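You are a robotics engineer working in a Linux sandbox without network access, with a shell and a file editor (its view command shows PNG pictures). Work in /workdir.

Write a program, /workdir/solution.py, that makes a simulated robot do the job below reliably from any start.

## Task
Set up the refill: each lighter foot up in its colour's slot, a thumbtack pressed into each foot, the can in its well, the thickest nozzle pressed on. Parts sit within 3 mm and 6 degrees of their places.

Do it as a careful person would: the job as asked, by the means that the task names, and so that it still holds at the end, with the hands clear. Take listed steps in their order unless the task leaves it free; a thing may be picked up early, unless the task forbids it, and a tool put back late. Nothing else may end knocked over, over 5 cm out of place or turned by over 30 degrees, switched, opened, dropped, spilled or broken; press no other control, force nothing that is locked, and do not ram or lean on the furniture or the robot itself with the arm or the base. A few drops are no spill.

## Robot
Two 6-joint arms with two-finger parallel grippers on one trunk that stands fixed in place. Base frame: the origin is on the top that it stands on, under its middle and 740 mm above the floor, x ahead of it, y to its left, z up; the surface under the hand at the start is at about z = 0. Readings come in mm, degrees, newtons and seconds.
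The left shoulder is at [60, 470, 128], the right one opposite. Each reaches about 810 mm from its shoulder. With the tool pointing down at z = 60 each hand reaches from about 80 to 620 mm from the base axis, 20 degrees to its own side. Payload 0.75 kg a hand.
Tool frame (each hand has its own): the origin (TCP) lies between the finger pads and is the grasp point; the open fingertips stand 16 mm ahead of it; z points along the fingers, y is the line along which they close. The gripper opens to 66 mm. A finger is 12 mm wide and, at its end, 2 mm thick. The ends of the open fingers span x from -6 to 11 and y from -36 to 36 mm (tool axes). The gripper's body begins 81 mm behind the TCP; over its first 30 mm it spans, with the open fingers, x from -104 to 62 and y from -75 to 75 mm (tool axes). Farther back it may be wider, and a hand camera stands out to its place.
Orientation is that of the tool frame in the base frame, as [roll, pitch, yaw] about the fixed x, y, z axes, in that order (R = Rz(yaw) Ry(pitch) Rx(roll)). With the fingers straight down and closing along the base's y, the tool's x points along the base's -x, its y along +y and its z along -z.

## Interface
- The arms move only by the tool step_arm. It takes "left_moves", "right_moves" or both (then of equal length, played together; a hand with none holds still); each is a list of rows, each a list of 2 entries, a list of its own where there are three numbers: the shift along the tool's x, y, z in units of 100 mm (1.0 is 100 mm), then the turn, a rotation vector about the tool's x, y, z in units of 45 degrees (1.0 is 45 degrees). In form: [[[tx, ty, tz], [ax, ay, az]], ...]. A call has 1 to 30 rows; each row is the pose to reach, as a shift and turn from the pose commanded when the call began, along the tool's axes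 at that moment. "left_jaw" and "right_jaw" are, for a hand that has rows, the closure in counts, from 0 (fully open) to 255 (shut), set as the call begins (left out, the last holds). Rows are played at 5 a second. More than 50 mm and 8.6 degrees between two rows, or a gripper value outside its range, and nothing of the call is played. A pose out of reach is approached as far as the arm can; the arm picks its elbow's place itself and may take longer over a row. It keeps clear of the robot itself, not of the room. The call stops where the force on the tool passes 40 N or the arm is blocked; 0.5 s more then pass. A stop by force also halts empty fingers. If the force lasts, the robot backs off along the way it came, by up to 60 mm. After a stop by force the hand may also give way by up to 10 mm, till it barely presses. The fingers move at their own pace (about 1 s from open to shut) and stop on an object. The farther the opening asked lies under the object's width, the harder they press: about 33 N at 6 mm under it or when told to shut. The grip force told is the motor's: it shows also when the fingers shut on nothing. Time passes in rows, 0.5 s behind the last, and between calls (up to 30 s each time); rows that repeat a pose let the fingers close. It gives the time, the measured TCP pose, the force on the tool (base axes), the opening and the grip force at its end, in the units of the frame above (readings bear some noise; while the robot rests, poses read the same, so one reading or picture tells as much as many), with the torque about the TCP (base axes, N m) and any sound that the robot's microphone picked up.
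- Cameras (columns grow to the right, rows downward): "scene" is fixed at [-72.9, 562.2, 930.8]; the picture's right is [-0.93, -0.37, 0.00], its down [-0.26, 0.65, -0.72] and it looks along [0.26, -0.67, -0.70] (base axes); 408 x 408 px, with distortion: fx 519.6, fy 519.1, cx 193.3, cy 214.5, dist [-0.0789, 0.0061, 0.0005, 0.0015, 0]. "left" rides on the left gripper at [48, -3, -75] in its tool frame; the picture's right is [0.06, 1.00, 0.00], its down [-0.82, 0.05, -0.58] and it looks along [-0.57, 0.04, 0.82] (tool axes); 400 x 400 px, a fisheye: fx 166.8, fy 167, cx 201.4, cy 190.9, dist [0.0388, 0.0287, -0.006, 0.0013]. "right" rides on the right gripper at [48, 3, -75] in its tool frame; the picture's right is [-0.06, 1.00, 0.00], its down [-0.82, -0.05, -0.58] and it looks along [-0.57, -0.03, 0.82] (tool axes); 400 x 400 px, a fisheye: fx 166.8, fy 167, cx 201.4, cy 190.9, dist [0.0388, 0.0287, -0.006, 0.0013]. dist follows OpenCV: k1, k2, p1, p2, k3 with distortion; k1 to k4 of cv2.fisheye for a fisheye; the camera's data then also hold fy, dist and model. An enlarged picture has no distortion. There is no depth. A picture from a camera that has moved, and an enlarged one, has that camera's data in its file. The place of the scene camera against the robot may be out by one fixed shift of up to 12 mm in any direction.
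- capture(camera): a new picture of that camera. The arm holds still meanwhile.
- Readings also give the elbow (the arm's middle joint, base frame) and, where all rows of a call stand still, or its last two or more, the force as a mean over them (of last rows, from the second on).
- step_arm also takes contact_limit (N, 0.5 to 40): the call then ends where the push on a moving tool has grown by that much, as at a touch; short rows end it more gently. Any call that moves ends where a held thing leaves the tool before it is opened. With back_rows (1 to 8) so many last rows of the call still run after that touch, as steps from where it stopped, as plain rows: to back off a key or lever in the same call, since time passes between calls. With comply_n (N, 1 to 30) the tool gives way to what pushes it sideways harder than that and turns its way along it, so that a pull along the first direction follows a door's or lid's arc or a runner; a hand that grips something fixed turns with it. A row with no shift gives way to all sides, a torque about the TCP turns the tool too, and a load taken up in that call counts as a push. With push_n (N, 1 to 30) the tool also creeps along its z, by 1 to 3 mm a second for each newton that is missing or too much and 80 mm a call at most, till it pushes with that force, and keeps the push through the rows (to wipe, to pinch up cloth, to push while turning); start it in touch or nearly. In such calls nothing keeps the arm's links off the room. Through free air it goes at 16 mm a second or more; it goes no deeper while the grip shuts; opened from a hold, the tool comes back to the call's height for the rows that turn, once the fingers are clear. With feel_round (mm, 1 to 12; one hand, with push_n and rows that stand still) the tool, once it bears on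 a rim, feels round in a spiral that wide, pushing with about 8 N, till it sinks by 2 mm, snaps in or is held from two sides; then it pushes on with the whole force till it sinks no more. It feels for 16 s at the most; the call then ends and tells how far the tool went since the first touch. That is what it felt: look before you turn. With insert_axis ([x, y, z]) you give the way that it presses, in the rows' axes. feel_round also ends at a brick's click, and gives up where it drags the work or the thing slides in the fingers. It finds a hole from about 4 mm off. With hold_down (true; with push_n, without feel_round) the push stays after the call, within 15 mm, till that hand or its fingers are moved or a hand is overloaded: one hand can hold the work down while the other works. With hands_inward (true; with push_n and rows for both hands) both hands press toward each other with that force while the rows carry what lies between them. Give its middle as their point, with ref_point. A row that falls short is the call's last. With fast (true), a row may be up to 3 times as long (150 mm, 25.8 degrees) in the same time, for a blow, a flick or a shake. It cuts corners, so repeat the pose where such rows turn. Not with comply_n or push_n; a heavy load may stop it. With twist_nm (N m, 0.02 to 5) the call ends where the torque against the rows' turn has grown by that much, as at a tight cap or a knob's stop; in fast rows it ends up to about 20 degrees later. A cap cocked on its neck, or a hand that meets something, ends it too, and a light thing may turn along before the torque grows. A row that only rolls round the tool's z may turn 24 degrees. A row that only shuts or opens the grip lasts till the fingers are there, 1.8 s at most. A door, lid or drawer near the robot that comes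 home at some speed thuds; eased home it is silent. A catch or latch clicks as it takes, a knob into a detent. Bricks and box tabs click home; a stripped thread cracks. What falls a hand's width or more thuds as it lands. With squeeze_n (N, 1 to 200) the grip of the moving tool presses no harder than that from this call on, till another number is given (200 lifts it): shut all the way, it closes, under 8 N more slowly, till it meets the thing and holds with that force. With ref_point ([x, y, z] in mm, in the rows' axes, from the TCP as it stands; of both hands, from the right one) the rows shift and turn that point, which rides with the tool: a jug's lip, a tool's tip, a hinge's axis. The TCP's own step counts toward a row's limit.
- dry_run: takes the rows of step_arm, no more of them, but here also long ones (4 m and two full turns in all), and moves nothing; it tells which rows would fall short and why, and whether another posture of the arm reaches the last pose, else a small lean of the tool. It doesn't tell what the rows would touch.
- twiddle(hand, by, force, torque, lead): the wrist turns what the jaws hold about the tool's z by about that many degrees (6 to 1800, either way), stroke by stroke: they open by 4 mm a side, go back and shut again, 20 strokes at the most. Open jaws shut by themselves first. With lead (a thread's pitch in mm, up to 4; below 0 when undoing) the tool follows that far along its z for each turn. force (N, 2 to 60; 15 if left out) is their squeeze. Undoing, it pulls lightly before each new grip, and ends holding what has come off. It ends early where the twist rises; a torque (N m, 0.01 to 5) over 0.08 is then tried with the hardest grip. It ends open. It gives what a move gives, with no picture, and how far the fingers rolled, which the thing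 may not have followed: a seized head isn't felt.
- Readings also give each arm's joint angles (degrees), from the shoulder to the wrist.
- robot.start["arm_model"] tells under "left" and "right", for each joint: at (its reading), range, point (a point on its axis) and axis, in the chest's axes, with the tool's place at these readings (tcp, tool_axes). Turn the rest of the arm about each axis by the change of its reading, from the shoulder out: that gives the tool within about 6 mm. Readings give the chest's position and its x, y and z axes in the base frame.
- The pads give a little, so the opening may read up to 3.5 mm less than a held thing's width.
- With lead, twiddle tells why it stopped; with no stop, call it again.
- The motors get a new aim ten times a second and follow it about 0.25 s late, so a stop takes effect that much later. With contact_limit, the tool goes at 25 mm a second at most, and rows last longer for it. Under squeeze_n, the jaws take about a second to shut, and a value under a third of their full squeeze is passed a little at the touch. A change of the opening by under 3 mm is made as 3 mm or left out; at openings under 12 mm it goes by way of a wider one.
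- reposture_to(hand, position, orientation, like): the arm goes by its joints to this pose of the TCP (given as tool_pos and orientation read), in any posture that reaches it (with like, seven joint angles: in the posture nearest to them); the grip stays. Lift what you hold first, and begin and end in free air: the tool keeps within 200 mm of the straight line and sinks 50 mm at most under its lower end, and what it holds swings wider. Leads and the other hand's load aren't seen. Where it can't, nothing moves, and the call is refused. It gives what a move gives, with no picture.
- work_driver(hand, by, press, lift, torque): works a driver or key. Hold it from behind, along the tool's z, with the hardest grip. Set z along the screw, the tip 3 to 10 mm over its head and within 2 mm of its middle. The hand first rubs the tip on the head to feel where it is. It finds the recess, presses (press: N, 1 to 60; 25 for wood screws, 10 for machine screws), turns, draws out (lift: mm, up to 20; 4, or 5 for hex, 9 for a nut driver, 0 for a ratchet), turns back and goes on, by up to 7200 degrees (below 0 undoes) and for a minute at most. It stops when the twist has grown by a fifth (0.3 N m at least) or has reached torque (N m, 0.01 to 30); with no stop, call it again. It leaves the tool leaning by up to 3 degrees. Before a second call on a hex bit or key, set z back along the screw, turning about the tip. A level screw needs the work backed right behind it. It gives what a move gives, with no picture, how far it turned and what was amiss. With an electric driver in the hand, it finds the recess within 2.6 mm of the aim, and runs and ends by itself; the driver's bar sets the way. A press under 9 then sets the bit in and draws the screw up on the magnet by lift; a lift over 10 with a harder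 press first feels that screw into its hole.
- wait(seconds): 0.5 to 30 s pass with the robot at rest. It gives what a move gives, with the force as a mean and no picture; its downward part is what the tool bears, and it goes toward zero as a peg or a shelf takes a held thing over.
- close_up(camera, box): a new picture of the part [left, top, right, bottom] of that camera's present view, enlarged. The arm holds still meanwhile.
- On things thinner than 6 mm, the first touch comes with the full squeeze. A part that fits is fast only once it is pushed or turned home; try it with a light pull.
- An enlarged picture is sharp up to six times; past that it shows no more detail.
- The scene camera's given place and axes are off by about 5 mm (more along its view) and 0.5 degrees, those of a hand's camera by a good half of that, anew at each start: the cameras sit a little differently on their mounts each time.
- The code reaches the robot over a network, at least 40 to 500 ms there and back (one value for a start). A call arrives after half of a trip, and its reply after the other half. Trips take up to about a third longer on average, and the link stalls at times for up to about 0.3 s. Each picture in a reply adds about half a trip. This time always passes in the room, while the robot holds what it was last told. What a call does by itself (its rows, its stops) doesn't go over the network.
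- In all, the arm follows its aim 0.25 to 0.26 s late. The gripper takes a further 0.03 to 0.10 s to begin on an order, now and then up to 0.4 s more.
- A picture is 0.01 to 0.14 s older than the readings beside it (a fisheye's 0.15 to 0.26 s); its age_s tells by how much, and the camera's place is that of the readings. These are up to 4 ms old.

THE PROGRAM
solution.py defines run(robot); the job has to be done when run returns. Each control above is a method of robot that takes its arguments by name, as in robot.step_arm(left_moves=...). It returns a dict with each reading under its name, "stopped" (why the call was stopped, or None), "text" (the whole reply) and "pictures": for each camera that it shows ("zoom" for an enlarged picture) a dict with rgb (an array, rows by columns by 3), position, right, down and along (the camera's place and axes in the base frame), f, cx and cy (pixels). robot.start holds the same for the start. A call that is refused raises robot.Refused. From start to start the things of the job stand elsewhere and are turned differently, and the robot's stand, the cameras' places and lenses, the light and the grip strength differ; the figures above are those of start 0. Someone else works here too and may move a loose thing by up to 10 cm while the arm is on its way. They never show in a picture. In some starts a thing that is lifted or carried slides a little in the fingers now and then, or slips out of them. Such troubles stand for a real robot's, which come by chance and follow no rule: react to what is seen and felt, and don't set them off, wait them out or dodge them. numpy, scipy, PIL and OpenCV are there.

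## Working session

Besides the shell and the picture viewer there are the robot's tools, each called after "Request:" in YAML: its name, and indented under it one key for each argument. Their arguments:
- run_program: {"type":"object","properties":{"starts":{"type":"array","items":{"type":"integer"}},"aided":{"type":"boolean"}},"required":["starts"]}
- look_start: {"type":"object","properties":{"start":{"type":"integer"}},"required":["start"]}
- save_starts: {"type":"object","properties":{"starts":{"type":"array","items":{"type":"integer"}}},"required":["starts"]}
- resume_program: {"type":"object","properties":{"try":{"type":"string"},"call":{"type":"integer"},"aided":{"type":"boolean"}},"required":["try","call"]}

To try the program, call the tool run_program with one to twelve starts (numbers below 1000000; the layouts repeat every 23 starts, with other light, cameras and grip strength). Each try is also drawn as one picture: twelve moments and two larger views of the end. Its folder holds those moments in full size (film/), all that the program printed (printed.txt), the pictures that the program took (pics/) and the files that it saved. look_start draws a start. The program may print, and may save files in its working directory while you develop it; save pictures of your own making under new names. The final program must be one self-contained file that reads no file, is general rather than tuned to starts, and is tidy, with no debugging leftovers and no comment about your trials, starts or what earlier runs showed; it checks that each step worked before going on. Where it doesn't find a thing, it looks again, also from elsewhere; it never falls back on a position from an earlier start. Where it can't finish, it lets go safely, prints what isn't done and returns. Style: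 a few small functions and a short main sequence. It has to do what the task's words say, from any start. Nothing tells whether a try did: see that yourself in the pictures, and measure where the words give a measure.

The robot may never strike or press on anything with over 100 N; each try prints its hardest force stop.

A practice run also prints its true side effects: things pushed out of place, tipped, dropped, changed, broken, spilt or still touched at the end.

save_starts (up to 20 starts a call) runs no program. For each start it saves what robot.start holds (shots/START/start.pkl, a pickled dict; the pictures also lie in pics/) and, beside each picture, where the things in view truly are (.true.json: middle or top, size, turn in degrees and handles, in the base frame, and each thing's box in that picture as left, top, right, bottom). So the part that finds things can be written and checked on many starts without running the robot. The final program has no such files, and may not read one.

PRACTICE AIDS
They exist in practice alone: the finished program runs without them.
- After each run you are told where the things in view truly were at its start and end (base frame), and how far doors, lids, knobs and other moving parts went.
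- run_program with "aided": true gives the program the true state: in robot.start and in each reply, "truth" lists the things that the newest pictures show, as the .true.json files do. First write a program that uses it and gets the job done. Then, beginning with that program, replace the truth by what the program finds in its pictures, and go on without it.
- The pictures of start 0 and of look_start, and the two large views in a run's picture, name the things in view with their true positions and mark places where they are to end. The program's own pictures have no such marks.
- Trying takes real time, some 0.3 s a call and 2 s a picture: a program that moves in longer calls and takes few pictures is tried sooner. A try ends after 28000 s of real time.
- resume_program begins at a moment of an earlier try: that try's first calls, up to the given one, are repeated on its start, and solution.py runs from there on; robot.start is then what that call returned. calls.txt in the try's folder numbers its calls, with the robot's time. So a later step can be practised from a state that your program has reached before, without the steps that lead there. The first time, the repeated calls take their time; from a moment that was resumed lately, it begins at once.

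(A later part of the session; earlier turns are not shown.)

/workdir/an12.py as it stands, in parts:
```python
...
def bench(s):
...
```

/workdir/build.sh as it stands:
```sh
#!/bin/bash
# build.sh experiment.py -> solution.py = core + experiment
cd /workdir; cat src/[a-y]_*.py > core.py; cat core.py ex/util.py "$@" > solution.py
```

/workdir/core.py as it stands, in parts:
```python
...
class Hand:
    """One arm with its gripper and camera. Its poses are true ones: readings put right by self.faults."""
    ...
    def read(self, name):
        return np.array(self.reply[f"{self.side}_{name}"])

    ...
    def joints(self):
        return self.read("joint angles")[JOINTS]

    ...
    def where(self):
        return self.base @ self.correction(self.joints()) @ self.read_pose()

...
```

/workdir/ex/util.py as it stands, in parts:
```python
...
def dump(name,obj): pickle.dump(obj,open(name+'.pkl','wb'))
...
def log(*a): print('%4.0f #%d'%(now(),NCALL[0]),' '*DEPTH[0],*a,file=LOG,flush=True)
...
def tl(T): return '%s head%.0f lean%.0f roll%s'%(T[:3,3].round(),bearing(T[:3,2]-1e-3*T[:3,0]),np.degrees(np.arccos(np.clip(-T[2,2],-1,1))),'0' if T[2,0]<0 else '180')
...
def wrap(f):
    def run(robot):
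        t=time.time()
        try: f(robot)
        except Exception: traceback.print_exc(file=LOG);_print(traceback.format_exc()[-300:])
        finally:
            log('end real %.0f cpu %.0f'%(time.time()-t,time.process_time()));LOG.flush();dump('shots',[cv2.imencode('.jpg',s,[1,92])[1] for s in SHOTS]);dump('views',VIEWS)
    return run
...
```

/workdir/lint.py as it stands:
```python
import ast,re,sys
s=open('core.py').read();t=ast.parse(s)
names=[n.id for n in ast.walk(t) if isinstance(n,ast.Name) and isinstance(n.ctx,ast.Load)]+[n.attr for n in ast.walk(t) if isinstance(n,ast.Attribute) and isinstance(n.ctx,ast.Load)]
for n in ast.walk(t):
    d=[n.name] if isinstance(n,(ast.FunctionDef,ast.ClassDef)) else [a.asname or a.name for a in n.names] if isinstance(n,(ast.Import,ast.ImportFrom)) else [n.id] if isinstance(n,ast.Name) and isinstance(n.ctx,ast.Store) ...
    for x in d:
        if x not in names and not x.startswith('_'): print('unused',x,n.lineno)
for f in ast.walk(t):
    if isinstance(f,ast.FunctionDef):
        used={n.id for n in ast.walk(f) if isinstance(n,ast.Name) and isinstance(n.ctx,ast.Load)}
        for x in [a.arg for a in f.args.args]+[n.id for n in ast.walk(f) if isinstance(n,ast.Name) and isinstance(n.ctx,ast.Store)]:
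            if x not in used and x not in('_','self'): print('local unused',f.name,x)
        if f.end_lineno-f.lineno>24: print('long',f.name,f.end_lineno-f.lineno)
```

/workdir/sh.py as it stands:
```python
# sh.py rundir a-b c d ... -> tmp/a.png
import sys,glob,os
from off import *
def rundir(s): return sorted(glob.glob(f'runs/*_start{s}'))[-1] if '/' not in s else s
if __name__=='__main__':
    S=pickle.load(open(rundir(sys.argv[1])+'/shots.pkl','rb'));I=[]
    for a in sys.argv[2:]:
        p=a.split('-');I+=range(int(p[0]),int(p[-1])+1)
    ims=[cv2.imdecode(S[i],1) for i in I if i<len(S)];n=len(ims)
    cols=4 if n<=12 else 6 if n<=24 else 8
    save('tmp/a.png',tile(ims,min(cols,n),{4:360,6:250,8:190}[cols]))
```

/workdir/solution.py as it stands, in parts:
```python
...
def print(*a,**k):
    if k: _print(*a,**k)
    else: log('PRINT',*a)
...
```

```bash
cd /workdir && grep -n -i 'left the tool' runs/054_start8[37]/calls.txt | cut -c1-250; for s in 83 87; do n=$(grep -n -i 'left the tool' runs/054_start$s/calls.txt | cut -d: -f1); for k in $n; do echo "-- $s $k"; sed -n "$((k-3)),$((k+1))p" runs/054_start$s/calls.txt | cut -c1-220; done; done; echo; grep -h 'left the tool' runs/04*/log.txt runs/05*/log.txt runs/03*/log.txt | cut -c1-170 | tail -40
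```

```text
1175 #672    ** right stopped in row 12 (right hand): the held thing left the tool;  thud [ -5.9  -9.7 119.8] [-0.5  0.2  2. ]
1437 #777    ** right stopped in row 5 (right hand): the held thing left the tool;  None [ -63.9 -173.5   59.6] [-1.   0.4  0.6]
2038 #1217    ** right stopped in row 16 (right hand): the held thing left the tool;  thud, thud, thud, thud [   3.1 -205.   128. ] [-3.2 -1.6 -1.7]
1752 #824    ** right stopped in row 5 (right hand): the held thing left the tool;  None [-22.1 217.6 125.6] [-0.6  0.1 -0.1]
1189 #599    ** right stopped in row 2 (right hand): the held thing left the tool;  thud [ -5.2  -8.1 111.8] [0.2 0.  2.4]
1421 #901    ** right stopped in row 14 (right hand): the held thing left the tool;  thud [-179.6   41.4  199. ] [-0.3  1.7  1.8]
1661 #1028    ** right stopped in row 2 (right hand): the held thing left the tool;  None [ -4.6  40.2 110.3] [-0.1  0.9  0.1]
2740 #1577    ** right stopped in row 5 (right hand): the held thing left the tool;  None [ 36.   21.  156.8] [-3.5 -2.5 -1.8]
1043 #603    ** right stopped in row 23 (right hand): the held thing left the tool;  thud [ 43.3 -97.5 177.9] [-0.7 -1.2  0.6]
1043 #603    !! the right arm was stopped: stopped in row 23 (right hand): the held thing left the tool; the commanded pose is now the measured one
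1043 #603   Trying again: the right arm was stopped: stopped in row 23 (right hand): the held thing left the tool; the commanded pose is now the measured one.
3138 #1906    ** right stopped in row 5 (right hand): the held thing left the tool;  None [  -5.6 -276.5  148.8] [ 2.2 -0.1  0.5]
3138 #1906    !! the right arm was stopped: stopped in row 5 (right hand): the held thing left the tool; the commanded pose is now the measured one
3138 #1906   Trying again: the right arm was stopped: stopped in row 5 (right hand): the held thing left the tool; the commanded pose is now the measured one.
1304 #687    ** right stopped in row 18 (right hand): the held thing left the tool;  thud [-92.7 -69.5 206.7] [ 1.3 -0.5  2. ]
1304 #687    !! the right arm was stopped: stopped in row 18 (right hand): the held thing left the tool; the commanded pose is now the measured one
1304 #687   PRINT At the green thumbtack on the yellow lighter: the right arm was stopped: stopped in row 18 (right hand): the held thing left the tool; the commanded pos
1865 #980    ** right stopped in row 6 (right hand): the held thing left the tool;  thud [ -61.9 -178.8  157.5] [-1.1  0.6 -1.8]
1865 #980    !! the right arm was stopped: stopped in row 6 (right hand): the held thing left the tool; the commanded pose is now the measured one
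1865 #980   PRINT At the green thumbtack on the red lighter: the right arm was stopped: stopped in row 6 (right hand): the held thing left the tool; the commanded pose is
2848 #1629   ** right stopped in row 7 (right hand): the held thing left the tool;  thud [-83.3  92.3 132.8] [0.2 1.6 1.1]
2848 #1629   PRINT At the green thumbtack on the purple lighter: the right arm was stopped: stopped in row 7 (right hand): the held thing left the tool; the commanded pos
4404 #2381   ** right stopped in row 7 (right hand): the held thing left the tool;  thud [-279.   -31.1   54.1] [ 0.6 -2.4  4.3]
4404 #2381   PRINT At the blue can: the right arm was stopped: stopped in row 7 (right hand): the held thing left the tool; the commanded pose is now the measured one.
 940 #531    ** right stopped in row 16 (right hand): the held thing left the tool;  thud [-111.5  -98.4  133.7] [-0.9 -1.7 -1.1]
 940 #531    !! the right arm was stopped: stopped in row 16 (right hand): the held thing left the tool; the commanded pose is now the measured one
 940 #531   PRINT At the green thumbtack on the purple lighter: the right arm was stopped: stopped in row 16 (right hand): the held thing left the tool; the commanded pos
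1627 #921    ** right stopped in row 19 (right hand): the held thing left the tool;  thud [  9.2 -80.2 150.9] [-0.4 -1.5 -1. ]
1627 #921    !! the right arm was stopped: stopped in row 19 (right hand): the held thing left the tool; the commanded pose is now the measured one
1627 #921   PRINT At the green thumbtack on the yellow lighter: the right arm was stopped: stopped in row 19 (right hand): the held thing left the tool; the commanded pos
2418 #1216   ** right stopped in row 8 (left hand): the held thing left the tool;  thud [  4.7  89.  158.3] [-4.1 -5.3 -2.4]
2418 #1216   !! the right arm was stopped: stopped in row 8 (left hand): the held thing left the tool; the commanded pose is now the measured one
 973 #606    ** right stopped in row 6 (right hand): the held thing left the tool;  thud [-193.2   27.7  159.2] [ 0.5 -1.2 -0.2]
 973 #606    !! the right arm was stopped: stopped in row 6 (right hand): the held thing left the tool; the commanded pose is now the measured one
 973 #606   PRINT At the green thumbtack on the purple lighter: the right arm was stopped: stopped in row 6 (right hand): the held thing left the tool; the commanded pose
3724 #1693    ** right stopped in row 14 (right hand): the held thing left the tool;  thud [ -31.1 -252.9  188.4] [-0.9  0.6 -0.9]
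3724 #1693    !! the right arm was stopped: stopped in row 14 (right hand): the held thing left the tool; the commanded pose is now the measured one
3724 #1693  PRINT Trouble: the right arm was stopped: stopped in row 14 (right hand): the held thing left the tool; the commanded pose is now the measured one.
1769 #945    ** right stopped in row 2 (right hand): the held thing left the tool;  None [ -5.6  91.5 110.3] [-0.8 -0.8 -0.5]
2555 #1314    ** right stopped in row 15 (right hand): the held thing left the tool;  thud [-12.9 -72.2 179.2] [0.1 1.2 1.8]
```

```bash
cd /workdir && python sh.py 83 49-56
```

```text
(no output)
```

View /workdir/tmp/a.png

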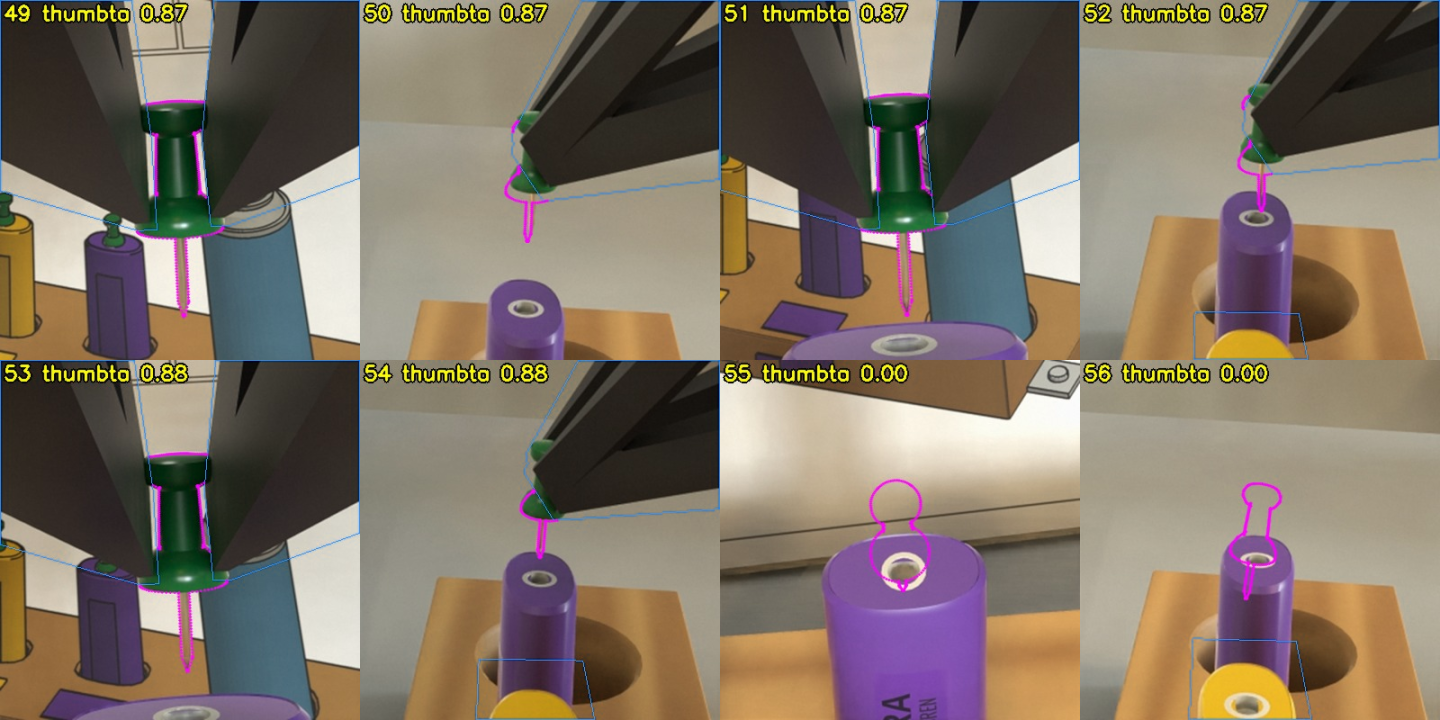

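```bash
cd /workdir && grep -l 'left the tool' runs/0[345]*/log.txt | while read f; do grep -H 'left the tool;  ' $f | cut -c1-160; done | grep 'row 2 '; sed -n 592,604p runs/054_start83/calls.txt | cut -c1-200; echo; f=$(grep -l '1769 #945    \*\*' runs/05*/log.txt runs/03*/log.txt); echo $f; grep -B12 -A12 '1769 #945    \*\*' $f | cut -c1-200; grep -h -B6 'entered tack' runs/054_start8[37]/log.txt | grep push | cut -c1-200
```

```text
runs/038_start38/log.txt:1769 #945    ** right stopped in row 2 (right hand): the held thing left the tool;  None [ -5.6  91.5 110.3] [-0.8 -0.8 -0.5]
runs/054_start83/log.txt:1189 #599    ** right stopped in row 2 (right hand): the held thing left the tool;  thud [ -5.2  -8.1 111.8] [0.2 0.  2.4]
runs/054_start87/log.txt:1661 #1028    ** right stopped in row 2 (right hand): the held thing left the tool;  None [ -4.6  40.2 110.3] [-0.1  0.9  0.1]
592 1179.3 s step_arm
593 1179.6 s close_up
594 1180.1 s close_up
595 1185.3 s step_arm
596 1185.6 s close_up
597 1186.1 s close_up
598 1187.7 s step_arm
599 1189.0 s step_arm
600 1190.3 s wait
601 1191.9 s step_arm
602 1193.5 s step_arm
603 1194.8 s wait
604 1197.3 s step_arm

runs/038_start38/log.txt
1684 #907   pick tack red lighter <right open24>
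1699 #912    refit@79 thumbta [  22.3 -178.5    4.4] down47 0.95 moved [ 1.2  0.3 -0. ] dz0.0
1699 #912    spot@80 ['[  22.3 -178.5    4.4] down47 0.95']
1719 #919    close_in 4 [0.6 0.4 0.5] [ 0.  -0.3 -0.3]
1723 #922    push 3.3:2(-2.1,-2.6) 1.8:3(-1.8,-1.4) 1.3:8(-1.4,-1.3) lat [-1.4 -1.3] F [-8.3 -4.6  7.5] w 24.4
1725 #923    grip 7.6/31N/4
1727 #924    = None [  11. -191.   15.] head47 lean40 roll180 w7.6
1727 #924   insert tack red lighter
1753 #936    refit@81 lighter [ 5.7 91.2 87.3] tilt[0.1 0. ] yaw2 0.95 moved [ 0.1  0.  -0.6] dz-0.1
1753 #938    refit@83 thumbta [  6.3  93.8 111.8] tilt[ 0.5 -0.5] yaw0 0.89 moved [ 0.5 -0.1 -0.8] dz-0.1
1765 #941    close_in 3 [ 0.6 -0.1  0.1] [0.2 0.  0.4]
1765 #943    refit@85 thumbta [ 5.6 91.2 99.2] tilt[0.1 0.1] yaw-0 0.88 moved [ 0.4 -0.1 -0. ] dz-0.2
1769 #945    ** right stopped in row 2 (right hand): the held thing left the tool;  None [ -5.6  91.5 110.3] [-0.8 -0.8 -0.5]
1769 #945    push 9.6:4(0.2,-0.1) 7.6:-0(-0.0,0.0) lat [-0.  0.] F [-0.8 -0.8 -0.5] w 0.0
1785 #959    push 7.6:1(-0.0,0.1) 7.5:3(-0.1,0.6) 7.4:3(-0.0,0.7) 5.8:3 4.7:4 3.3:3 .. 0.8:6 0.8:6 -0.9:5 -1.0:7 -1.0:8 -1.1:9 lat [ 1.7 -0.1] F [ 0.4 -1.2  9.4] w 0.0
1795 #969    refit@87 lighter [ 6.  90.9 87.7] tilt[-0. -0.] yaw0 0.94 moved [ 0.3 -0.3 -0.2] dz0.2
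1795 #971    refit@89 thumbta [  4.   93.3 116.2] tilt[18.9 -3.8] yaw1 0.37 moved [-1.4  0.1 -0.1] dz0.1
1795 #971    !! the green thumbtack on the red lighter doesn't sit well in the hand
1795 #971  PRINT Trouble: the green thumbtack on the red lighter doesn't sit well in the hand.
1800 #973  install tack red lighter
1800 #973   make_way blue can
1800 #973   inspect tack red lighter
1810 #982    refit@91 thumbta [ 5.4 82.8 96.4] tilt[-0.6 -1.6] yaw0 0.16 moved [-0.3 -8.3  8.5] dz-5.0
1820 #990    refit@93 thumbta [ 6.7 88.9 99.9] tilt[-0.3 -1.3] yaw0 0.18 moved [ 1.  -2.2 12.1] dz-4.3
1830 #998    refit@95 thumbta [  6.7  89.7 100.8] tilt[0.3 2.3] yaw-0 0.30 moved [ 1.  -1.5 12.9] dz-3.6
1595 #811    push 9.1:3(-0.6,1.1) 7.5:4(-0.2,1.2) 7.1:4(0.1,0.8) 5.9:6 5.2:7 5.1:7 4.9:9 lat [0.5 0.6] F [-0.2  1.4  8.6] w 7.5
1907 #966    push 10.9:3(-0.7,0.2) 8.9:2(-0.6,0.6) 7.5:4(0.1,2.0) 6.9:6 6.3:7 5.2:9 lat [0.2 0.1] F [-0.3  2.1  8.8] w 6.0
1912 #970    push 4.9:10(0.3,-0.0) 4.9:11(0.3,0.1) 4.2:12(0.9,0.3) 4.0:14 lat [1.1 0.7] F [-1.1 -0.3 13.6] w 6.0
2280 #1132    push 10.4:3(0.7,0.1) 9.2:4(1.2,0.2) 8.3:6(1.1,0.1) 7.4:6 6.9:8 6.3:8 5.8:12 lat [1.1 0.3] F [-1.7 -1.4 11.6] w 7.6
2283 #1135    push 5.6:12(0.9,0.5) 5.2:12(0.9,0.6) 4.8:13(0.6,0.7) lat [0.6 0.7] F [-0.6  1.9 13.1] w 7.6
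1126 #721    push 8.0:3(-1.2,0.6) 7.8:4(-1.0,0.8) 7.2:5(-0.1,1.3) 6.2:7 5.5:7 5.0:9 lat [0.5 0.6] F [-1.3  1.2  8.6] w 6.1
1131 #726    push 4.6:10(0.9,0.8) 4.1:10(0.8,0.4) 3.9:12(0.9,0.4) 3.8:13 3.5:15 lat [1.4 0.7] F [-0.7  0.9 14.7] w 6.1
2191 #1328    push 10.2:3(-0.1,0.2) 8.5:4(0.2,0.7) 7.7:6(0.1,0.9) 6.8:7 6.2:8 5.9:9 lat [0.3 0.7] F [-0.1  0.4  9.4] w 6.0
2195 #1332    push 5.3:10(0.5,1.1) 4.9:11(0.8,0.9) 4.6:12(0.9,0.9) 4.0:14 lat [0.5 0.9] F [ 0.1  3.3 13.9] w 6.0
2984 #1692    push 9.7:2(0.4,0.5) 8.7:4(0.2,0.7) 7.8:5(0.5,0.8) 7.3:6 6.8:7 6.5:8 lat [0.6 0.8] F [-1.   1.2  7.7] w 7.7
2990 #1698    push 5.7:9(0.6,0.6) 5.5:9(0.5,0.7) 4.7:12(0.5,0.9) 4.4:12 4.3:13 4.1:14 lat [0.5 0.6] F [ 0.5  2.1 13.9] w 7.7
```

```bash
cd /workdir && cp core.py solution.py && python lint.py; python - <<'EOF'
import re
s=open('/workdir/solution.py').read()
print(len(s.splitlines()),'lines; longest',max(map(len,s.splitlines())))
print([l.strip() for l in s.splitlines() if re.search(r'\bopen\(|pickle|truth|print\(|import os',l)])
EOF
md5sum solution.py
```

```text
unused run 1707
1715 lines; longest 120
['print(f"Trouble: {trouble}.")', 'print(f"Not done: the {\', the \'.join(undone)}." if undone else "The refill is set up.")']
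aa7de2fcefc631fb4455c891cb7994a4  solution.py
```

Request:
run_program:
  starts: [92,93,94,95,96,97,98,99,100,101,102,103]

```text
start 92: the program ran to its end; ended at 2686 s after 1601 calls; force stops 0; side effects: none; picture: runs/055_start92/film.png
truly, at the start (base frame, mm): empty lighter middle [218.0, -355.0, 7.0], turned 16.0 degrees; empty lighter middle [330.0, -376.0, 7.0], turned -4.0 degrees; empty lighter middle [400.0, -357.0, 7.0], turned 30.0 degrees; small gas can middle [280.0, -154.0, 70.0], turned 87.0 degrees; thumbtack middle [166.0, -63.0, 4.0], turned -92.0 degrees; thumbtack middle [171.0, 10.0, 4.0], turned -29.0 degrees; burner tube middle [335.0, 295.0, 104.0], turned -90.0 degrees; wind shield middle [335.0, 295.0, 109.0], turned -90.0 degrees; scrap tray middle [265.0, 455.0, 9.0], turned -90.0 degrees; bench burner middle [335.0, 295.0, 38.0], turned -90.0 degrees; burner leaflet middle [614.0, 325.0, 133.0], turned -90.0 degrees; sooty jet middle [295.0, 165.0, 21.0], turned -90.0 degrees; new jet middle [255.0, 165.0, 21.0], turned -90.0 degrees; refill leaflet middle [552.0, -160.0, 133.0], turned -90.0 degrees
truly, at the end (base frame, mm): empty lighter middle [361.0, -125.0, 47.0], turned 91.0 degrees; empty lighter middle [361.0, -175.0, 47.0], turned 90.0 degrees; empty lighter middle [361.0, -75.0, 47.0], turned 91.0 degrees; small gas can middle [355.0, -240.0, 76.0], turned 84.0 degrees; thumbtack middle [361.0, -75.0, 89.0], turned 169.0 degrees; thumbtack middle [361.0, -175.0, 89.0], turned -163.0 degrees; thumbtack middle [362.0, -125.0, 90.0], turned 133.0 degrees; thick adapter nozzle middle [355.0, -240.0, 146.0], turned -54.0 degrees; burner tube middle [335.0, 295.0, 104.0], turned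 -90.0 degrees; wind shield middle [335.0, 295.0, 109.0], turned -90.0 degrees; scrap tray middle [265.0, 455.0, 9.0], turned -90.0 degrees; bench burner middle [335.0, 295.0, 38.0], turned -90.0 degrees; burner leaflet middle [614.0, 325.0, 133.0], turned -90.0 degrees; sooty jet middle [295.0, 165.0, 21.0], turned -90.0 degrees; new jet middle [255.0, 165.0, 21.0], turned -90.0 degrees; refill leaflet middle [552.0, -160.0, 133.0], turned -90.0 degrees
The refill is set up.

start 93: the program ran to its end; ended at 2767 s after 1324 calls; force stops 0; side effects: none; picture: runs/055_start93/film.png
truly, at the start (base frame, mm): empty lighter middle [199.0, -361.0, 7.0], turned -25.0 degrees; empty lighter middle [286.0, -357.0, 7.0], turned -6.0 degrees; empty lighter middle [422.0, -429.0, 7.0], turned -3.0 degrees; small gas can middle [424.0, -152.0, 70.0], turned -13.0 degrees; thumbtack middle [266.0, -7.0, 4.0], turned -141.0 degrees; thumbtack middle [213.0, -46.0, 4.0], turned -86.0 degrees; burner tube middle [335.0, 295.0, 104.0], turned -90.0 degrees; wind shield middle [335.0, 295.0, 109.0], turned -90.0 degrees; scrap tray middle [265.0, 455.0, 9.0], turned -90.0 degrees; bench burner middle [335.0, 295.0, 38.0], turned -90.0 degrees; burner leaflet middle [614.0, 325.0, 133.0], turned -90.0 degrees; sooty jet middle [295.0, 165.0, 21.0], turned -90.0 degrees; new jet middle [255.0, 165.0, 21.0], turned -90.0 degrees; refill leaflet middle [613.0, -229.0, 133.0], turned -87.0 degrees
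truly, at the end (base frame, mm): empty lighter middle [361.0, -125.0, 47.0], turned 90.0 degrees; empty lighter middle [361.0, -175.0, 47.0], turned 91.0 degrees; empty lighter middle [361.0, -75.0, 47.0], turned 90.0 degrees; small gas can middle [356.0, -240.0, 76.0], turned -14.0 degrees; thumbtack middle [362.0, -75.0, 89.0], turned 164.0 degrees; thumbtack middle [361.0, -125.0, 90.0], turned -171.0 degrees; thumbtack middle [362.0, -175.0, 89.0], turned -135.0 degrees; thick adapter nozzle middle [356.0, -240.0, 146.0], turned 38.0 degrees; burner tube middle [335.0, 295.0, 104.0], turned -90.0 degrees; wind shield middle [335.0, 295.0, 109.0], turned -90.0 degrees; scrap tray middle [265.0, 455.0, 9.0], turned -90.0 degrees; bench burner middle [335.0, 295.0, 38.0], turned -90.0 degrees; burner leaflet middle [614.0, 325.0, 133.0], turned -90.0 degrees; middling adapter nozzle middle [245.0, -190.0, 20.0], turned -90.0 degrees; refill leaflet middle [613.0, -229.0, 133.0], turned -87.0 degrees; sooty jet middle [295.0, 165.0, 21.0], turned -90.0 degrees
truly, parts that move: light switch rocker turns from -7 (shut) to 7 (open) degrees: 7 at the start, 7 to 7 on the way, 7 at the end
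The refill is set up.

start 94: the program ran to its end; ended at 2438 s after 1477 calls; force stops 0; side effects: none; picture: runs/055_start94/film.png
truly, at the start (base frame, mm): empty lighter middle [216.0, -394.0, 7.0], turned 11.0 degrees; empty lighter middle [305.0, -427.0, 7.0], turned 20.0 degrees; empty lighter middle [419.0, -375.0, 7.0], turned -32.0 degrees; small gas can middle [435.0, -221.0, 70.0], turned 153.0 degrees; thumbtack middle [170.0, -65.0, 4.0], turned -38.0 degrees; thumbtack middle [155.0, -120.0, 4.0], turned -23.0 degrees; thick adapter nozzle middle [202.0, -160.0, 6.0], turned 63.0 degrees; burner tube middle [335.0, 295.0, 104.0], turned -90.0 degrees; wind shield middle [335.0, 295.0, 109.0], turned -90.0 degrees; scrap tray middle [265.0, 455.0, 9.0], turned -90.0 degrees; bench burner middle [335.0, 295.0, 38.0], turned -90.0 degrees; burner leaflet middle [614.0, 325.0, 133.0], turned -90.0 degrees; sooty jet middle [295.0, 165.0, 21.0], turned -90.0 degrees; new jet middle [255.0, 165.0, 21.0], turned -90.0 degrees; refill leaflet middle [606.0, -186.0, 133.0], turned -87.0 degrees
truly, at the end (base frame, mm): empty lighter middle [361.0, -125.0, 47.0], turned 91.0 degrees; empty lighter middle [361.0, -175.0, 47.0], turned 90.0 degrees; empty lighter middle [361.0, -75.0, 47.0], turned 93.0 degrees; small gas can middle [355.0, -240.0, 76.0], turned 156.0 degrees; thumbtack middle [362.0, -175.0, 89.0], turned 137.0 degrees; thumbtack middle [361.0, -125.0, 89.0], turned -160.0 degrees; thumbtack middle [361.0, -75.0, 89.0], turned 170.0 degrees; thick adapter nozzle middle [355.0, -240.0, 146.0], turned 66.0 degrees; burner tube middle [335.0, 295.0, 104.0], turned -90.0 degrees; wind shield middle [335.0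, 295.0, 109.0], turned -90.0 degrees; scrap tray middle [265.0, 455.0, 9.0], turned -90.0 degrees; bench burner middle [335.0, 295.0, 38.0], turned -90.0 degrees; burner leaflet middle [614.0, 325.0, 133.0], turned -90.0 degrees; sooty jet middle [295.0, 165.0, 21.0], turned -90.0 degrees; new jet middle [255.0, 165.0, 21.0], turned -90.0 degrees; refill leaflet middle [606.0, -186.0, 133.0], turned -87.0 degrees
truly, parts that move: light switch rocker turns from -7 (shut) to 7 (open) degrees: 7 at the start, 7 to 7 on the way, 7 at the end
The refill is set up.

start 95: the program ran to its end; ended at 3158 s after 1835 calls; force stops 0; side effects: none; picture: runs/055_start95/film.png
truly, at the start (base frame, mm): empty lighter middle [183.0, -277.0, 7.0], turned 42.0 degrees; empty lighter middle [314.0, -400.0, 7.0], turned -10.0 degrees; empty lighter middle [389.0, -363.0, 7.0], turned -26.0 degrees; small gas can middle [230.0, 38.0, 70.0], turned 99.0 degrees; thumbtack middle [442.0, -55.0, 4.0], turned -22.0 degrees; thumbtack middle [222.0, 138.0, 4.0], turned 35.0 degrees; thumbtack middle [300.0, -29.0, 4.0], turned 163.0 degrees; burner tube middle [335.0, 295.0, 104.0], turned -90.0 degrees; wind shield middle [335.0, 295.0, 109.0], turned -90.0 degrees; scrap tray middle [265.0, 455.0, 9.0], turned -90.0 degrees; bench burner middle [335.0, 295.0, 38.0], turned -90.0 degrees; burner leaflet middle [614.0, 325.0, 133.0], turned -90.0 degrees; sooty jet middle [295.0, 165.0, 21.0], turned -90.0 degrees; new jet middle [255.0, 165.0, 21.0], turned -90.0 degrees; refill leaflet middle [601.0, -163.0, 133.0], turned -96.0 degrees
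truly, at the end (base frame, mm): empty lighter middle [361.0, -125.0, 47.0], turned 90.0 degrees; empty lighter middle [361.0, -175.0, 47.0], turned 91.0 degrees; empty lighter middle [361.0, -75.0, 47.0], turned 91.0 degrees; small gas can middle [355.0, -239.0, 76.0], turned 100.0 degrees; thumbtack middle [361.0, -125.0, 89.0], turned 170.0 degrees; thumbtack middle [361.0, -75.0, 89.0], turned -166.0 degrees; thumbtack middle [361.0, -175.0, 89.0], turned 106.0 degrees; thick adapter nozzle middle [355.0, -239.0, 146.0], turned 9.0 degrees; burner tube middle [335.0, 295.0, 104.0], turned -90.0 degrees; wind shield middle [335.0, 295.0, 109.0], turned -90.0 degrees; scrap tray middle [265.0, 455.0, 9.0], turned -90.0 degrees; bench burner middle [335.0, 295.0, 38.0], turned -90.0 degrees; burner leaflet middle [614.0, 325.0, 133.0], turned -90.0 degrees; sooty jet middle [295.0, 165.0, 21.0], turned -90.0 degrees; new jet middle [255.0, 165.0, 21.0], turned -90.0 degrees; refill leaflet middle [601.0, -163.0, 133.0], turned -96.0 degrees
Trouble: the black nozzle on the blue can is nowhere to be seen.
Trouble: the black nozzle on the blue can isn't in its place.
Trouble: the right hand has lost its hold.
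The refill is set up.

start 96: the program ran to its end; ended at 2853 s after 1514 calls; force stops 0; side effects: none; picture: runs/055_start96/film.png
truly, at the start (base frame, mm): empty lighter middle [193.0, -343.0, 7.0], turned -25.0 degrees; empty lighter middle [269.0, -424.0, 7.0], turned -1.0 degrees; empty lighter middle [357.0, -397.0, 7.0], turned -2.0 degrees; small gas can middle [279.0, -23.0, 70.0], turned -4.0 degrees; thumbtack middle [169.0, -27.0, 4.0], turned -147.0 degrees; thumbtack middle [312.0, 39.0, 4.0], turned 29.0 degrees; burner tube middle [335.0, 295.0, 104.0], turned -90.0 degrees; wind shield middle [335.0, 295.0, 109.0], turned -90.0 degrees; scrap tray middle [265.0, 455.0, 9.0], turned -90.0 degrees; bench burner middle [335.0, 295.0, 38.0], turned -90.0 degrees; burner leaflet middle [614.0, 325.0, 133.0], turned -90.0 degrees; sooty jet middle [295.0, 165.0, 21.0], turned -90.0 degrees; new jet middle [255.0, 165.0, 21.0], turned -90.0 degrees
truly, at the end (base frame, mm): empty lighter middle [361.0, -125.0, 47.0], turned 91.0 degrees; empty lighter middle [361.0, -175.0, 47.0], turned 90.0 degrees; empty lighter middle [361.0, -75.0, 47.0], turned 92.0 degrees; small gas can middle [355.0, -240.0, 76.0], turned -6.0 degrees; thumbtack middle [361.0, -125.0, 89.0], turned -164.0 degrees; thumbtack middle [361.0, -75.0, 90.0], turned -161.0 degrees; thumbtack middle [361.0, -175.0, 89.0], turned 169.0 degrees; thick adapter nozzle middle [355.0, -240.0, 146.0], turned -148.0 degrees; burner tube middle [335.0, 295.0, 104.0], turned -90.0 degrees; wind shield middle [335.0, 295.0, 109.0], turned -90.0 degrees; scrap tray middle [265.0, 455.0, 9.0], turned -90.0 degrees; bench burner middle [335.0, 295.0, 38.0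], turned -90.0 degrees; burner leaflet middle [614.0, 325.0, 133.0], turned -90.0 degrees; sooty jet middle [295.0, 165.0, 21.0], turned -90.0 degrees; new jet middle [255.0, 165.0, 21.0], turned -90.0 degrees; refill leaflet middle [587.0, -188.0, 133.0], turned -81.0 degrees
Trouble: the green thumbtack on the purple lighter isn't as it was.
The refill is set up.

start 97: the program ran to its end; ended at 4012 s after 2615 calls; force stops 0; side effects: none; picture: runs/055_start97/film.png
truly, at the start (base frame, mm): empty lighter middle [171.0, -347.0, 7.0], turned -2.0 degrees; empty lighter middle [305.0, -470.0, 7.0], turned 23.0 degrees; empty lighter middle [381.0, -383.0, 7.0], turned -25.0 degrees; small gas can middle [290.0, -332.0, 70.0], turned -120.0 degrees; thumbtack middle [336.0, -28.0, 4.0], turned 86.0 degrees; thumbtack middle [217.0, -521.0, 4.0], turned -155.0 degrees; thumbtack middle [194.0, -38.0, 4.0], turned -58.0 degrees; scrap tray middle [265.0, 405.0, 9.0], turned -90.0 degrees; burner tube middle [335.0, 245.0, 104.0], turned -90.0 degrees; wind shield middle [335.0, 245.0, 109.0], turned -90.0 degrees; bench burner middle [335.0, 245.0, 38.0], turned -90.0 degrees; burner leaflet middle [614.0, 275.0, 133.0], turned -90.0 degrees; refill leaflet middle [536.0, -328.0, 133.0], turned -91.0 degrees; sooty jet middle [295.0, 115.0, 21.0], turned -90.0 degrees; new jet middle [255.0, 115.0, 21.0], turned -90.0 degrees
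truly, at the end (base frame, mm): empty lighter middle [271.0, -376.0, 7.0], turned -4.0 degrees; empty lighter middle [361.0, -225.0, 47.0], turned 90.0 degrees; empty lighter middle [362.0, -125.0, 47.0], turned 91.0 degrees; small gas can middle [351.0, -439.0, 70.0], turned -123.0 degrees; thumbtack middle [361.0, -225.0, 89.0], turned -166.0 degrees; thumbtack middle [361.0, -125.0, 89.0], turned 162.0 degrees; thumbtack middle [194.0, -38.0, 4.0], turned -58.0 degrees; thick adapter nozzle middle [212.0, -227.0, 6.0], turned -112.0 degrees; burner tube middle [335.0, 245.0, 104.0], turned -90.0 degrees; wind shield middle [335.0, 245.0, 109.0], turned -90.0 degrees; scrap tray middle [265.0, 405.0, 9.0], turned -90.0 degrees; refill leaflet middle [536.0, -328.0, 133.0], turned -91.0 degrees; bench burner middle [335.0, 245.0, 38.0], turned -90.0 degrees; burner leaflet middle [614.0, 275.0, 133.0], turned -90.0 degrees; sooty jet middle [295.0, 115.0, 21.0], turned -90.0 degrees
truly, parts that move: light switch rocker turns from -7 (shut) to 7 (open) degrees: 7 at the start, 7 to 7 on the way, 7 at the end
Trouble: the yellow lighter lies awkwardly.
Trouble: the yellow lighter lies awkwardly.
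Trouble: the yellow lighter lies awkwardly.
Trouble: the yellow lighter lies awkwardly.
Trouble: the yellow lighter lies awkwardly.
Trouble: the yellow lighter lies awkwardly.
Trouble: the yellow lighter lies awkwardly.
Trouble: the blue can doesn't sit well in the hand.
Trouble: the blue can doesn't sit well in the hand.
Trouble: the blue can doesn't sit well in the hand.
Trouble: the blue can doesn't sit well in the hand.
Trouble: the blue can doesn't sit well in the hand.
Trouble: the blue can doesn't sit well in the hand.
Trouble: the blue can doesn't sit well in the hand.
Not done: the yellow lighter, the green thumbtack on the yellow lighter, the blue can, the black nozzle on the blue can.

start 98: the program ran to its end; ended at 2854 s after 1596 calls; force stops 0; side effects: none; picture: runs/055_start98/film.png
truly, at the start (base frame, mm): empty lighter middle [215.0, -393.0, 7.0], turned 9.0 degrees; empty lighter middle [431.0, -322.0, 7.0], turned -2.0 degrees; empty lighter middle [346.0, -437.0, 7.0], turned 24.0 degrees; small gas can middle [89.0, -34.0, 70.0], turned -150.0 degrees; thumbtack middle [413.0, 14.0, 4.0], turned -20.0 degrees; burner tube middle [335.0, 295.0, 104.0], turned -90.0 degrees; wind shield middle [335.0, 295.0, 109.0], turned -90.0 degrees; scrap tray middle [265.0, 455.0, 9.0], turned -90.0 degrees; bench burner middle [335.0, 295.0, 38.0], turned -90.0 degrees; burner leaflet middle [614.0, 325.0, 133.0], turned -90.0 degrees; sooty jet middle [295.0, 165.0, 21.0], turned -90.0 degrees; new jet middle [255.0, 165.0, 21.0], turned -90.0 degrees; refill leaflet middle [594.0, -241.0, 133.0], turned -90.0 degrees
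truly, at the end (base frame, mm): empty lighter middle [361.0, -125.0, 47.0], turned 90.0 degrees; empty lighter middle [361.0, -175.0, 47.0], turned 90.0 degrees; empty lighter middle [361.0, -75.0, 47.0], turned 90.0 degrees; small gas can middle [356.0, -240.0, 76.0], turned -152.0 degrees; thumbtack middle [361.0, -175.0, 89.0], turned 178.0 degrees; thumbtack middle [361.0, -125.0, 89.0], turned -165.0 degrees; thumbtack middle [361.0, -75.0, 89.0], turned -168.0 degrees; thick adapter nozzle middle [356.0, -240.0, 146.0], turned -9.0 degrees; burner tube middle [335.0, 295.0, 104.0], turned -90.0 degrees; wind shield middle [335.0, 295.0, 109.0], turned -90.0 degrees; scrap tray middle [265.0, 455.0, 9.0], turned -90.0 degrees; bench burner middle [335.0, 295.0, 38.0], turned -90.0 degrees; burner leaflet middle [614.0, 325.0, 133.0], turned -90.0 degrees; refill leaflet middle [594.0, -241.0, 133.0], turned -90.0 degrees; sooty jet middle [295.0, 165.0, 21.0], turned -90.0 degrees; new jet middle [255.0, 165.0, 21.0], turned -90.0 degrees
truly, parts that move: light switch rocker turns from -7 (shut) to 7 (open) degrees: 7 at the start, 7 to 7 on the way, 7 at the end
The refill is set up.

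start 99: the program ran to its end; ended at 3189 s after 1566 calls; force stops 0; side effects: none; picture: runs/055_start99/film.png
truly, at the start (base frame, mm): empty lighter middle [143.0, -311.0, 7.0], turned 7.0 degrees; empty lighter middle [284.0, -353.0, 7.0], turned -28.0 degrees; empty lighter middle [380.0, -365.0, 7.0], turned -11.0 degrees; small gas can middle [411.0, -127.0, 70.0], turned 45.0 degrees; thumbtack middle [151.0, -111.0, 4.0], turned -80.0 degrees; thumbtack middle [205.0, -366.0, 4.0], turned 37.0 degrees; thumbtack middle [293.0, -116.0, 4.0], turned -167.0 degrees; thick adapter nozzle middle [177.0, -200.0, 6.0], turned 50.0 degrees; burner tube middle [335.0, 295.0, 104.0], turned -90.0 degrees; wind shield middle [335.0, 295.0, 109.0], turned -90.0 degrees; scrap tray middle [265.0, 455.0, 9.0], turned -90.0 degrees; bench burner middle [335.0, 295.0, 38.0], turned -90.0 degrees; burner leaflet middle [614.0, 325.0, 133.0], turned -90.0 degrees; middling adapter nozzle middle [245.0, -190.0, 20.0], turned -90.0 degrees; sooty jet middle [295.0, 165.0, 21.0], turned -90.0 degrees; new jet middle [255.0, 165.0, 21.0], turned -90.0 degrees
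truly, at the end (base frame, mm): empty lighter middle [361.0, -125.0, 47.0], turned 91.0 degrees; empty lighter middle [361.0, -175.0, 47.0], turned 90.0 degrees; empty lighter middle [361.0, -75.0, 47.0], turned 90.0 degrees; small gas can middle [355.0, -240.0, 76.0], turned 93.0 degrees; thumbtack middle [361.0, -125.0, 89.0], turned 169.0 degrees; thumbtack middle [361.0, -175.0, 89.0], turned -163.0 degrees; thumbtack middle [361.0, -75.0, 89.0], turned 165.0 degrees; thick adapter nozzle middle [355.0, -240.0, 146.0], turned 48.0 degrees; burner tube middle [335.0, 295.0, 104.0], turned -90.0 degrees; wind shield middle [335.0, 295.0, 109.0], turned -90.0 degrees; scrap tray middle [265.0, 455.0, 9.0], turned -90.0 degrees; bench burner middle [335.0, 295.0, 38.0], turned -90.0 degrees; burner leaflet middle [614.0, 325.0, 133.0], turned -90.0 degrees; sooty jet middle [295.0, 165.0, 21.0], turned -90.0 degrees; new jet middle [255.0, 165.0, 21.0], turned -90.0 degrees
Trouble: the green thumbtack on the yellow lighter isn't in the hand.
The refill is set up.

start 100: the program ran to its end; ended at 3054 s after 1560 calls; force stops 0; side effects: none; picture: runs/055_start100/film.png
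truly, at the start (base frame, mm): empty lighter middle [168.0, -326.0, 7.0], turned 16.0 degrees; empty lighter middle [256.0, -386.0, 7.0], turned -24.0 degrees; empty lighter middle [370.0, -418.0, 7.0], turned -21.0 degrees; small gas can middle [357.0, 91.0, 70.0], turned -80.0 degrees; thumbtack middle [282.0, 1.0, 4.0], turned 52.0 degrees; burner tube middle [335.0, 295.0, 104.0], turned -90.0 degrees; wind shield middle [335.0, 295.0, 109.0], turned -90.0 degrees; scrap tray middle [265.0, 455.0, 9.0], turned -90.0 degrees; bench burner middle [335.0, 295.0, 38.0], turned -90.0 degrees; burner leaflet middle [614.0, 325.0, 133.0], turned -90.0 degrees; refill leaflet middle [581.0, -310.0, 133.0], turned -92.0 degrees; sooty jet middle [295.0, 165.0, 21.0], turned -90.0 degrees; new jet middle [255.0, 165.0, 21.0], turned -90.0 degrees; light switch rocker middle [736.0, -500.0, 453.0], turned to 7.0 degrees (shut -7.0, open 7.0)
truly, at the end (base frame, mm): empty lighter middle [362.0, -124.0, 47.0], turned 90.0 degrees; empty lighter middle [361.0, -175.0, 47.0], turned 84.0 degrees; empty lighter middle [361.0, -75.0, 47.0], turned 90.0 degrees; small gas can middle [355.0, -240.0, 76.0], turned -81.0 degrees; thumbtack middle [362.0, -124.0, 89.0], turned -168.0 degrees; thumbtack middle [361.0, -75.0, 89.0], turned -139.0 degrees; thumbtack middle [361.0, -175.0, 89.0], turned -163.0 degrees; thick adapter nozzle middle [355.0, -240.0, 146.0], turned 5.0 degrees; burner tube middle [335.0, 295.0, 104.0], turned -90.0 degrees; wind shield middle [335.0, 295.0, 109.0], turned -90.0 degrees; scrap tray middle [265.0, 455.0, 9.0], turned -90.0 degrees; bench burner middle [335.0, 295.0, 38.0], turned -90.0 degrees; burner leaflet middle [614.0, 325.0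, 133.0], turned -90.0 degrees; refill leaflet middle [581.0, -310.0, 133.0], turned -92.0 degrees; sooty jet middle [295.0, 165.0, 21.0], turned -90.0 degrees; new jet middle [255.0, 165.0, 21.0], turned -90.0 degrees
truly, parts that move: light switch rocker turns from -7 (shut) to 7 (open) degrees: 7 at the start, 7 to 7 on the way, 7 at the end
Trouble: the blue can isn't as it was.
Trouble: the green thumbtack on the red lighter doesn't sit well in the hand.
The refill is set up.

start 101: the program ran to its end; ended at 3593 s after 1979 calls; force stops 1, the hardest at 57 N; side effects: none; picture: runs/055_start101/film.png
truly, at the start (base frame, mm): empty lighter middle [81.0, -272.0, 7.0], turned 13.0 degrees; empty lighter middle [161.0, -356.0, 7.0], turned 2.0 degrees; empty lighter middle [249.0, -388.0, 7.0], turned -1.0 degrees; small gas can middle [125.0, -93.0, 70.0], turned -105.0 degrees; thumbtack middle [259.0, -9.0, 4.0], turned -161.0 degrees; burner tube middle [285.0, 295.0, 104.0], turned -90.0 degrees; wind shield middle [285.0, 295.0, 109.0], turned -90.0 degrees; burner leaflet middle [564.0, 325.0, 133.0], turned -90.0 degrees; scrap tray middle [215.0, 455.0, 9.0], turned -90.0 degrees; bench burner middle [285.0, 295.0, 38.0], turned -90.0 degrees; sooty jet middle [245.0, 165.0, 21.0], turned -90.0 degrees; new jet middle [205.0, 165.0, 21.0], turned -90.0 degrees; refill leaflet middle [539.0, -194.0, 133.0], turned -89.0 degrees; light switch rocker middle [686.0, -500.0, 453.0], turned to 7.0 degrees (shut -7.0, open 7.0)
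truly, at the end (base frame, mm): empty lighter middle [311.0, -125.0, 47.0], turned 90.0 degrees; empty lighter middle [312.0, -175.0, 47.0], turned 91.0 degrees; empty lighter middle [311.0, -75.0, 47.0], turned 90.0 degrees; small gas can middle [305.0, -240.0, 76.0], turned -97.0 degrees; thumbtack middle [311.0, -175.0, 89.0], turned 162.0 degrees; thumbtack middle [311.0, -125.0, 89.0], turned -131.0 degrees; thumbtack middle [311.0, -75.0, 89.0], turned -161.0 degrees; thick adapter nozzle middle [305.0, -240.0, 146.0], turned -38.0 degrees; burner tube middle [285.0, 295.0, 104.0], turned -90.0 degrees; wind shield middle [285.0, 295.0, 109.0], turned -90.0 degrees; burner leaflet middle [564.0, 325.0, 133.0], turned -90.0 degrees; bench burner middle [285.0, 295.0, 38.0], turned -90.0 degrees; scrap tray middle [215.0, 455.0, 9.0], turned -90.0 degrees; thin adapter nozzle middle [195.0, -270.0, 20.0], turned -90.0 degrees; refill leaflet middle [539.0, -194.0, 133.0], turned -89.0 degrees; middling adapter nozzle middle [195.0, -190.0, 20.0], turned -90.0 degrees
truly, parts that move: light switch rocker turns from -7 (shut) to 7 (open) degrees: 7 at the start, 7 to 7 on the way, 7 at the end
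Trouble: the green thumbtack on the yellow lighter isn't as it was.
Trouble: the left arm was stopped: stopped in row 4 (left hand): the force on the tool passed its limit at 57 N (the readings are from after the stop); the commanded pose is now the measured one.
Trouble: the blue can doesn't sit well in the hand.
Trouble: the black nozzle on the blue can isn't in the hand.
The refill is set up.

start 102: the program ran to its end; ended at 2554 s after 1399 calls; force stops 0; side effects: none; picture: runs/055_start102/film.png
truly, at the start (base frame, mm): empty lighter middle [158.0, -277.0, 7.0], turned 24.0 degrees; empty lighter middle [297.0, -405.0, 7.0], turned 7.0 degrees; empty lighter middle [375.0, -430.0, 7.0], turned 2.0 degrees; small gas can middle [279.0, 35.0, 70.0], turned 125.0 degrees; thick adapter nozzle middle [160.0, -106.0, 6.0], turned 93.0 degrees; burner tube middle [335.0, 295.0, 104.0], turned -90.0 degrees; wind shield middle [335.0, 295.0, 109.0], turned -90.0 degrees; scrap tray middle [265.0, 455.0, 9.0], turned -90.0 degrees; bench burner middle [335.0, 295.0, 38.0], turned -90.0 degrees; burner leaflet middle [614.0, 325.0, 133.0], turned -90.0 degrees; sooty jet middle [295.0, 165.0, 21.0], turned -90.0 degrees; new jet middle [255.0, 165.0, 21.0], turned -90.0 degrees; refill leaflet middle [597.0, -137.0, 133.0], turned -88.0 degrees; light switch rocker middle [736.0, -500.0, 453.0], turned to 7.0 degrees (shut -7.0, open 7.0)
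truly, at the end (base frame, mm): empty lighter middle [361.0, -125.0, 47.0], turned 90.0 degrees; empty lighter middle [361.0, -175.0, 47.0], turned 90.0 degrees; empty lighter middle [361.0, -75.0, 47.0], turned 90.0 degrees; small gas can middle [355.0, -240.0, 76.0], turned 119.0 degrees; thumbtack middle [361.0, -125.0, 89.0], turned 113.0 degrees; thumbtack middle [361.0, -175.0, 89.0], turned 137.0 degrees; thumbtack middle [361.0, -75.0, 89.0], turned -166.0 degrees; thick adapter nozzle middle [355.0, -240.0, 146.0], turned 96.0 degrees; burner tube middle [335.0, 295.0, 104.0], turned -90.0 degrees; wind shield middle [335.0, 295.0, 109.0], turned -90.0 degrees; scrap tray middle [265.0, 455.0, 9.0], turned -90.0 degrees; bench burner middle [335.0, 295.0, 38.0], turned -90.0 degrees; burner leaflet middle [614.0, 325.0, 133.0], turned -90.0 degrees; middling adapter nozzle middle [245.0, -190.0, 20.0], turned -90.0 degrees; sooty jet middle [295.0, 165.0, 21.0], turned -90.0 degrees; new jet middle [255.0, 165.0, 21.0], turned -90.0 degrees
truly, parts that move: light switch rocker turns from -7 (shut) to 7 (open) degrees: 7 at the start, 7 to 7 on the way, 7 at the end
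The refill is set up.

start 103: the program ran to its end; ended at 2531 s after 1381 calls; force stops 1, the hardest at 40 N; side effects: none; picture: runs/055_start103/film.png
truly, at the start (base frame, mm): empty lighter middle [125.0, -335.0, 7.0], turned 9.0 degrees; empty lighter middle [279.0, -411.0, 7.0], turned 24.0 degrees; empty lighter middle [364.0, -424.0, 7.0], turned 30.0 degrees; small gas can middle [422.0, -250.0, 70.0], turned 87.0 degrees; thumbtack middle [397.0, 30.0, 4.0], turned 157.0 degrees; thumbtack middle [105.0, -161.0, 4.0], turned 167.0 degrees; thumbtack middle [243.0, 23.0, 4.0], turned -107.0 degrees; burner tube middle [335.0, 295.0, 104.0], turned -90.0 degrees; wind shield middle [335.0, 295.0, 109.0], turned -90.0 degrees; scrap tray middle [265.0, 455.0, 9.0], turned -90.0 degrees; bench burner middle [335.0, 295.0, 38.0], turned -90.0 degrees; burner leaflet middle [614.0, 325.0, 133.0], turned -90.0 degrees; sooty jet middle [295.0, 165.0, 21.0], turned -90.0 degrees; new jet middle [255.0, 165.0, 21.0], turned -90.0 degrees; refill leaflet middle [621.0, -158.0, 133.0], turned -91.0 degrees
truly, at the end (base frame, mm): empty lighter middle [361.0, -125.0, 47.0], turned 90.0 degrees; empty lighter middle [361.0, -176.0, 47.0], turned 91.0 degrees; empty lighter middle [361.0, -75.0, 47.0], turned 92.0 degrees; small gas can middle [355.0, -240.0, 76.0], turned 88.0 degrees; thumbtack middle [361.0, -125.0, 89.0], turned -162.0 degrees; thumbtack middle [361.0, -75.0, 89.0], turned 165.0 degrees; thumbtack middle [361.0, -176.0, 89.0], turned -164.0 degrees; thick adapter nozzle middle [355.0, -240.0, 146.0], turned -107.0 degrees; burner tube middle [335.0, 295.0, 104.0], turned -90.0 degrees; wind shield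 middle [335.0, 295.0, 109.0], turned -90.0 degrees; scrap tray middle [265.0, 455.0, 9.0], turned -90.0 degrees; bench burner middle [335.0, 295.0, 38.0], turned -90.0 degrees; burner leaflet middle [614.0, 325.0, 133.0], turned -90.0 degrees; middling adapter nozzle middle [245.0, -190.0, 20.0], turned -90.0 degrees; sooty jet middle [295.0, 165.0, 21.0], turned -90.0 degrees; new jet middle [255.0, 165.0, 21.0], turned -90.0 degrees
truly, parts that move: light switch rocker turns from -7 (shut) to 7 (open) degrees: 7 at the start, 7 to 7 on the way, 7 at the end
The refill is set up.
```

```bash
cd /workdir && cp -r src tmp/src_055 && cp core.py tmp/core_055.py && cat > ex/full2.py <<'EOF'
_mb=map_bench
def map_bench(bench,views):
    _mb(bench,views);log('leaflet',bench.leaflet.corners[[0,2]].round().tolist(),'clutter',[(b.corners.mean(0).round().tolist(),(2*b.half).round().tolist()) for b in bench.furniture[15:]])
    dump('map',dict(views=[dict(v.__dict__) for v in views],leaflet=bench.leaflet.__dict__,furniture=[b.__dict__ for b in bench.furniture]))
_pl=Hand.play
def play(self,steps,**k):
    w=self.where();q=self.joints();r=_pl(self,steps,**k)
    if r and 'force' in r: log('FORCE STOP from',tl(w),q,'steps',steps[0],steps[-1],len(steps),'now',tl(self.where()),self.joints(),[f.name for f in traceback.extract_stack()[-9:-1]])
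    return r
Hand.play=play
_f=open(os.devnull)
run=wrap(run)
EOF
sed -i '/_f=open/d' ex/full2.py; ./build.sh ex/full2.py
```

```text
(no output)
```

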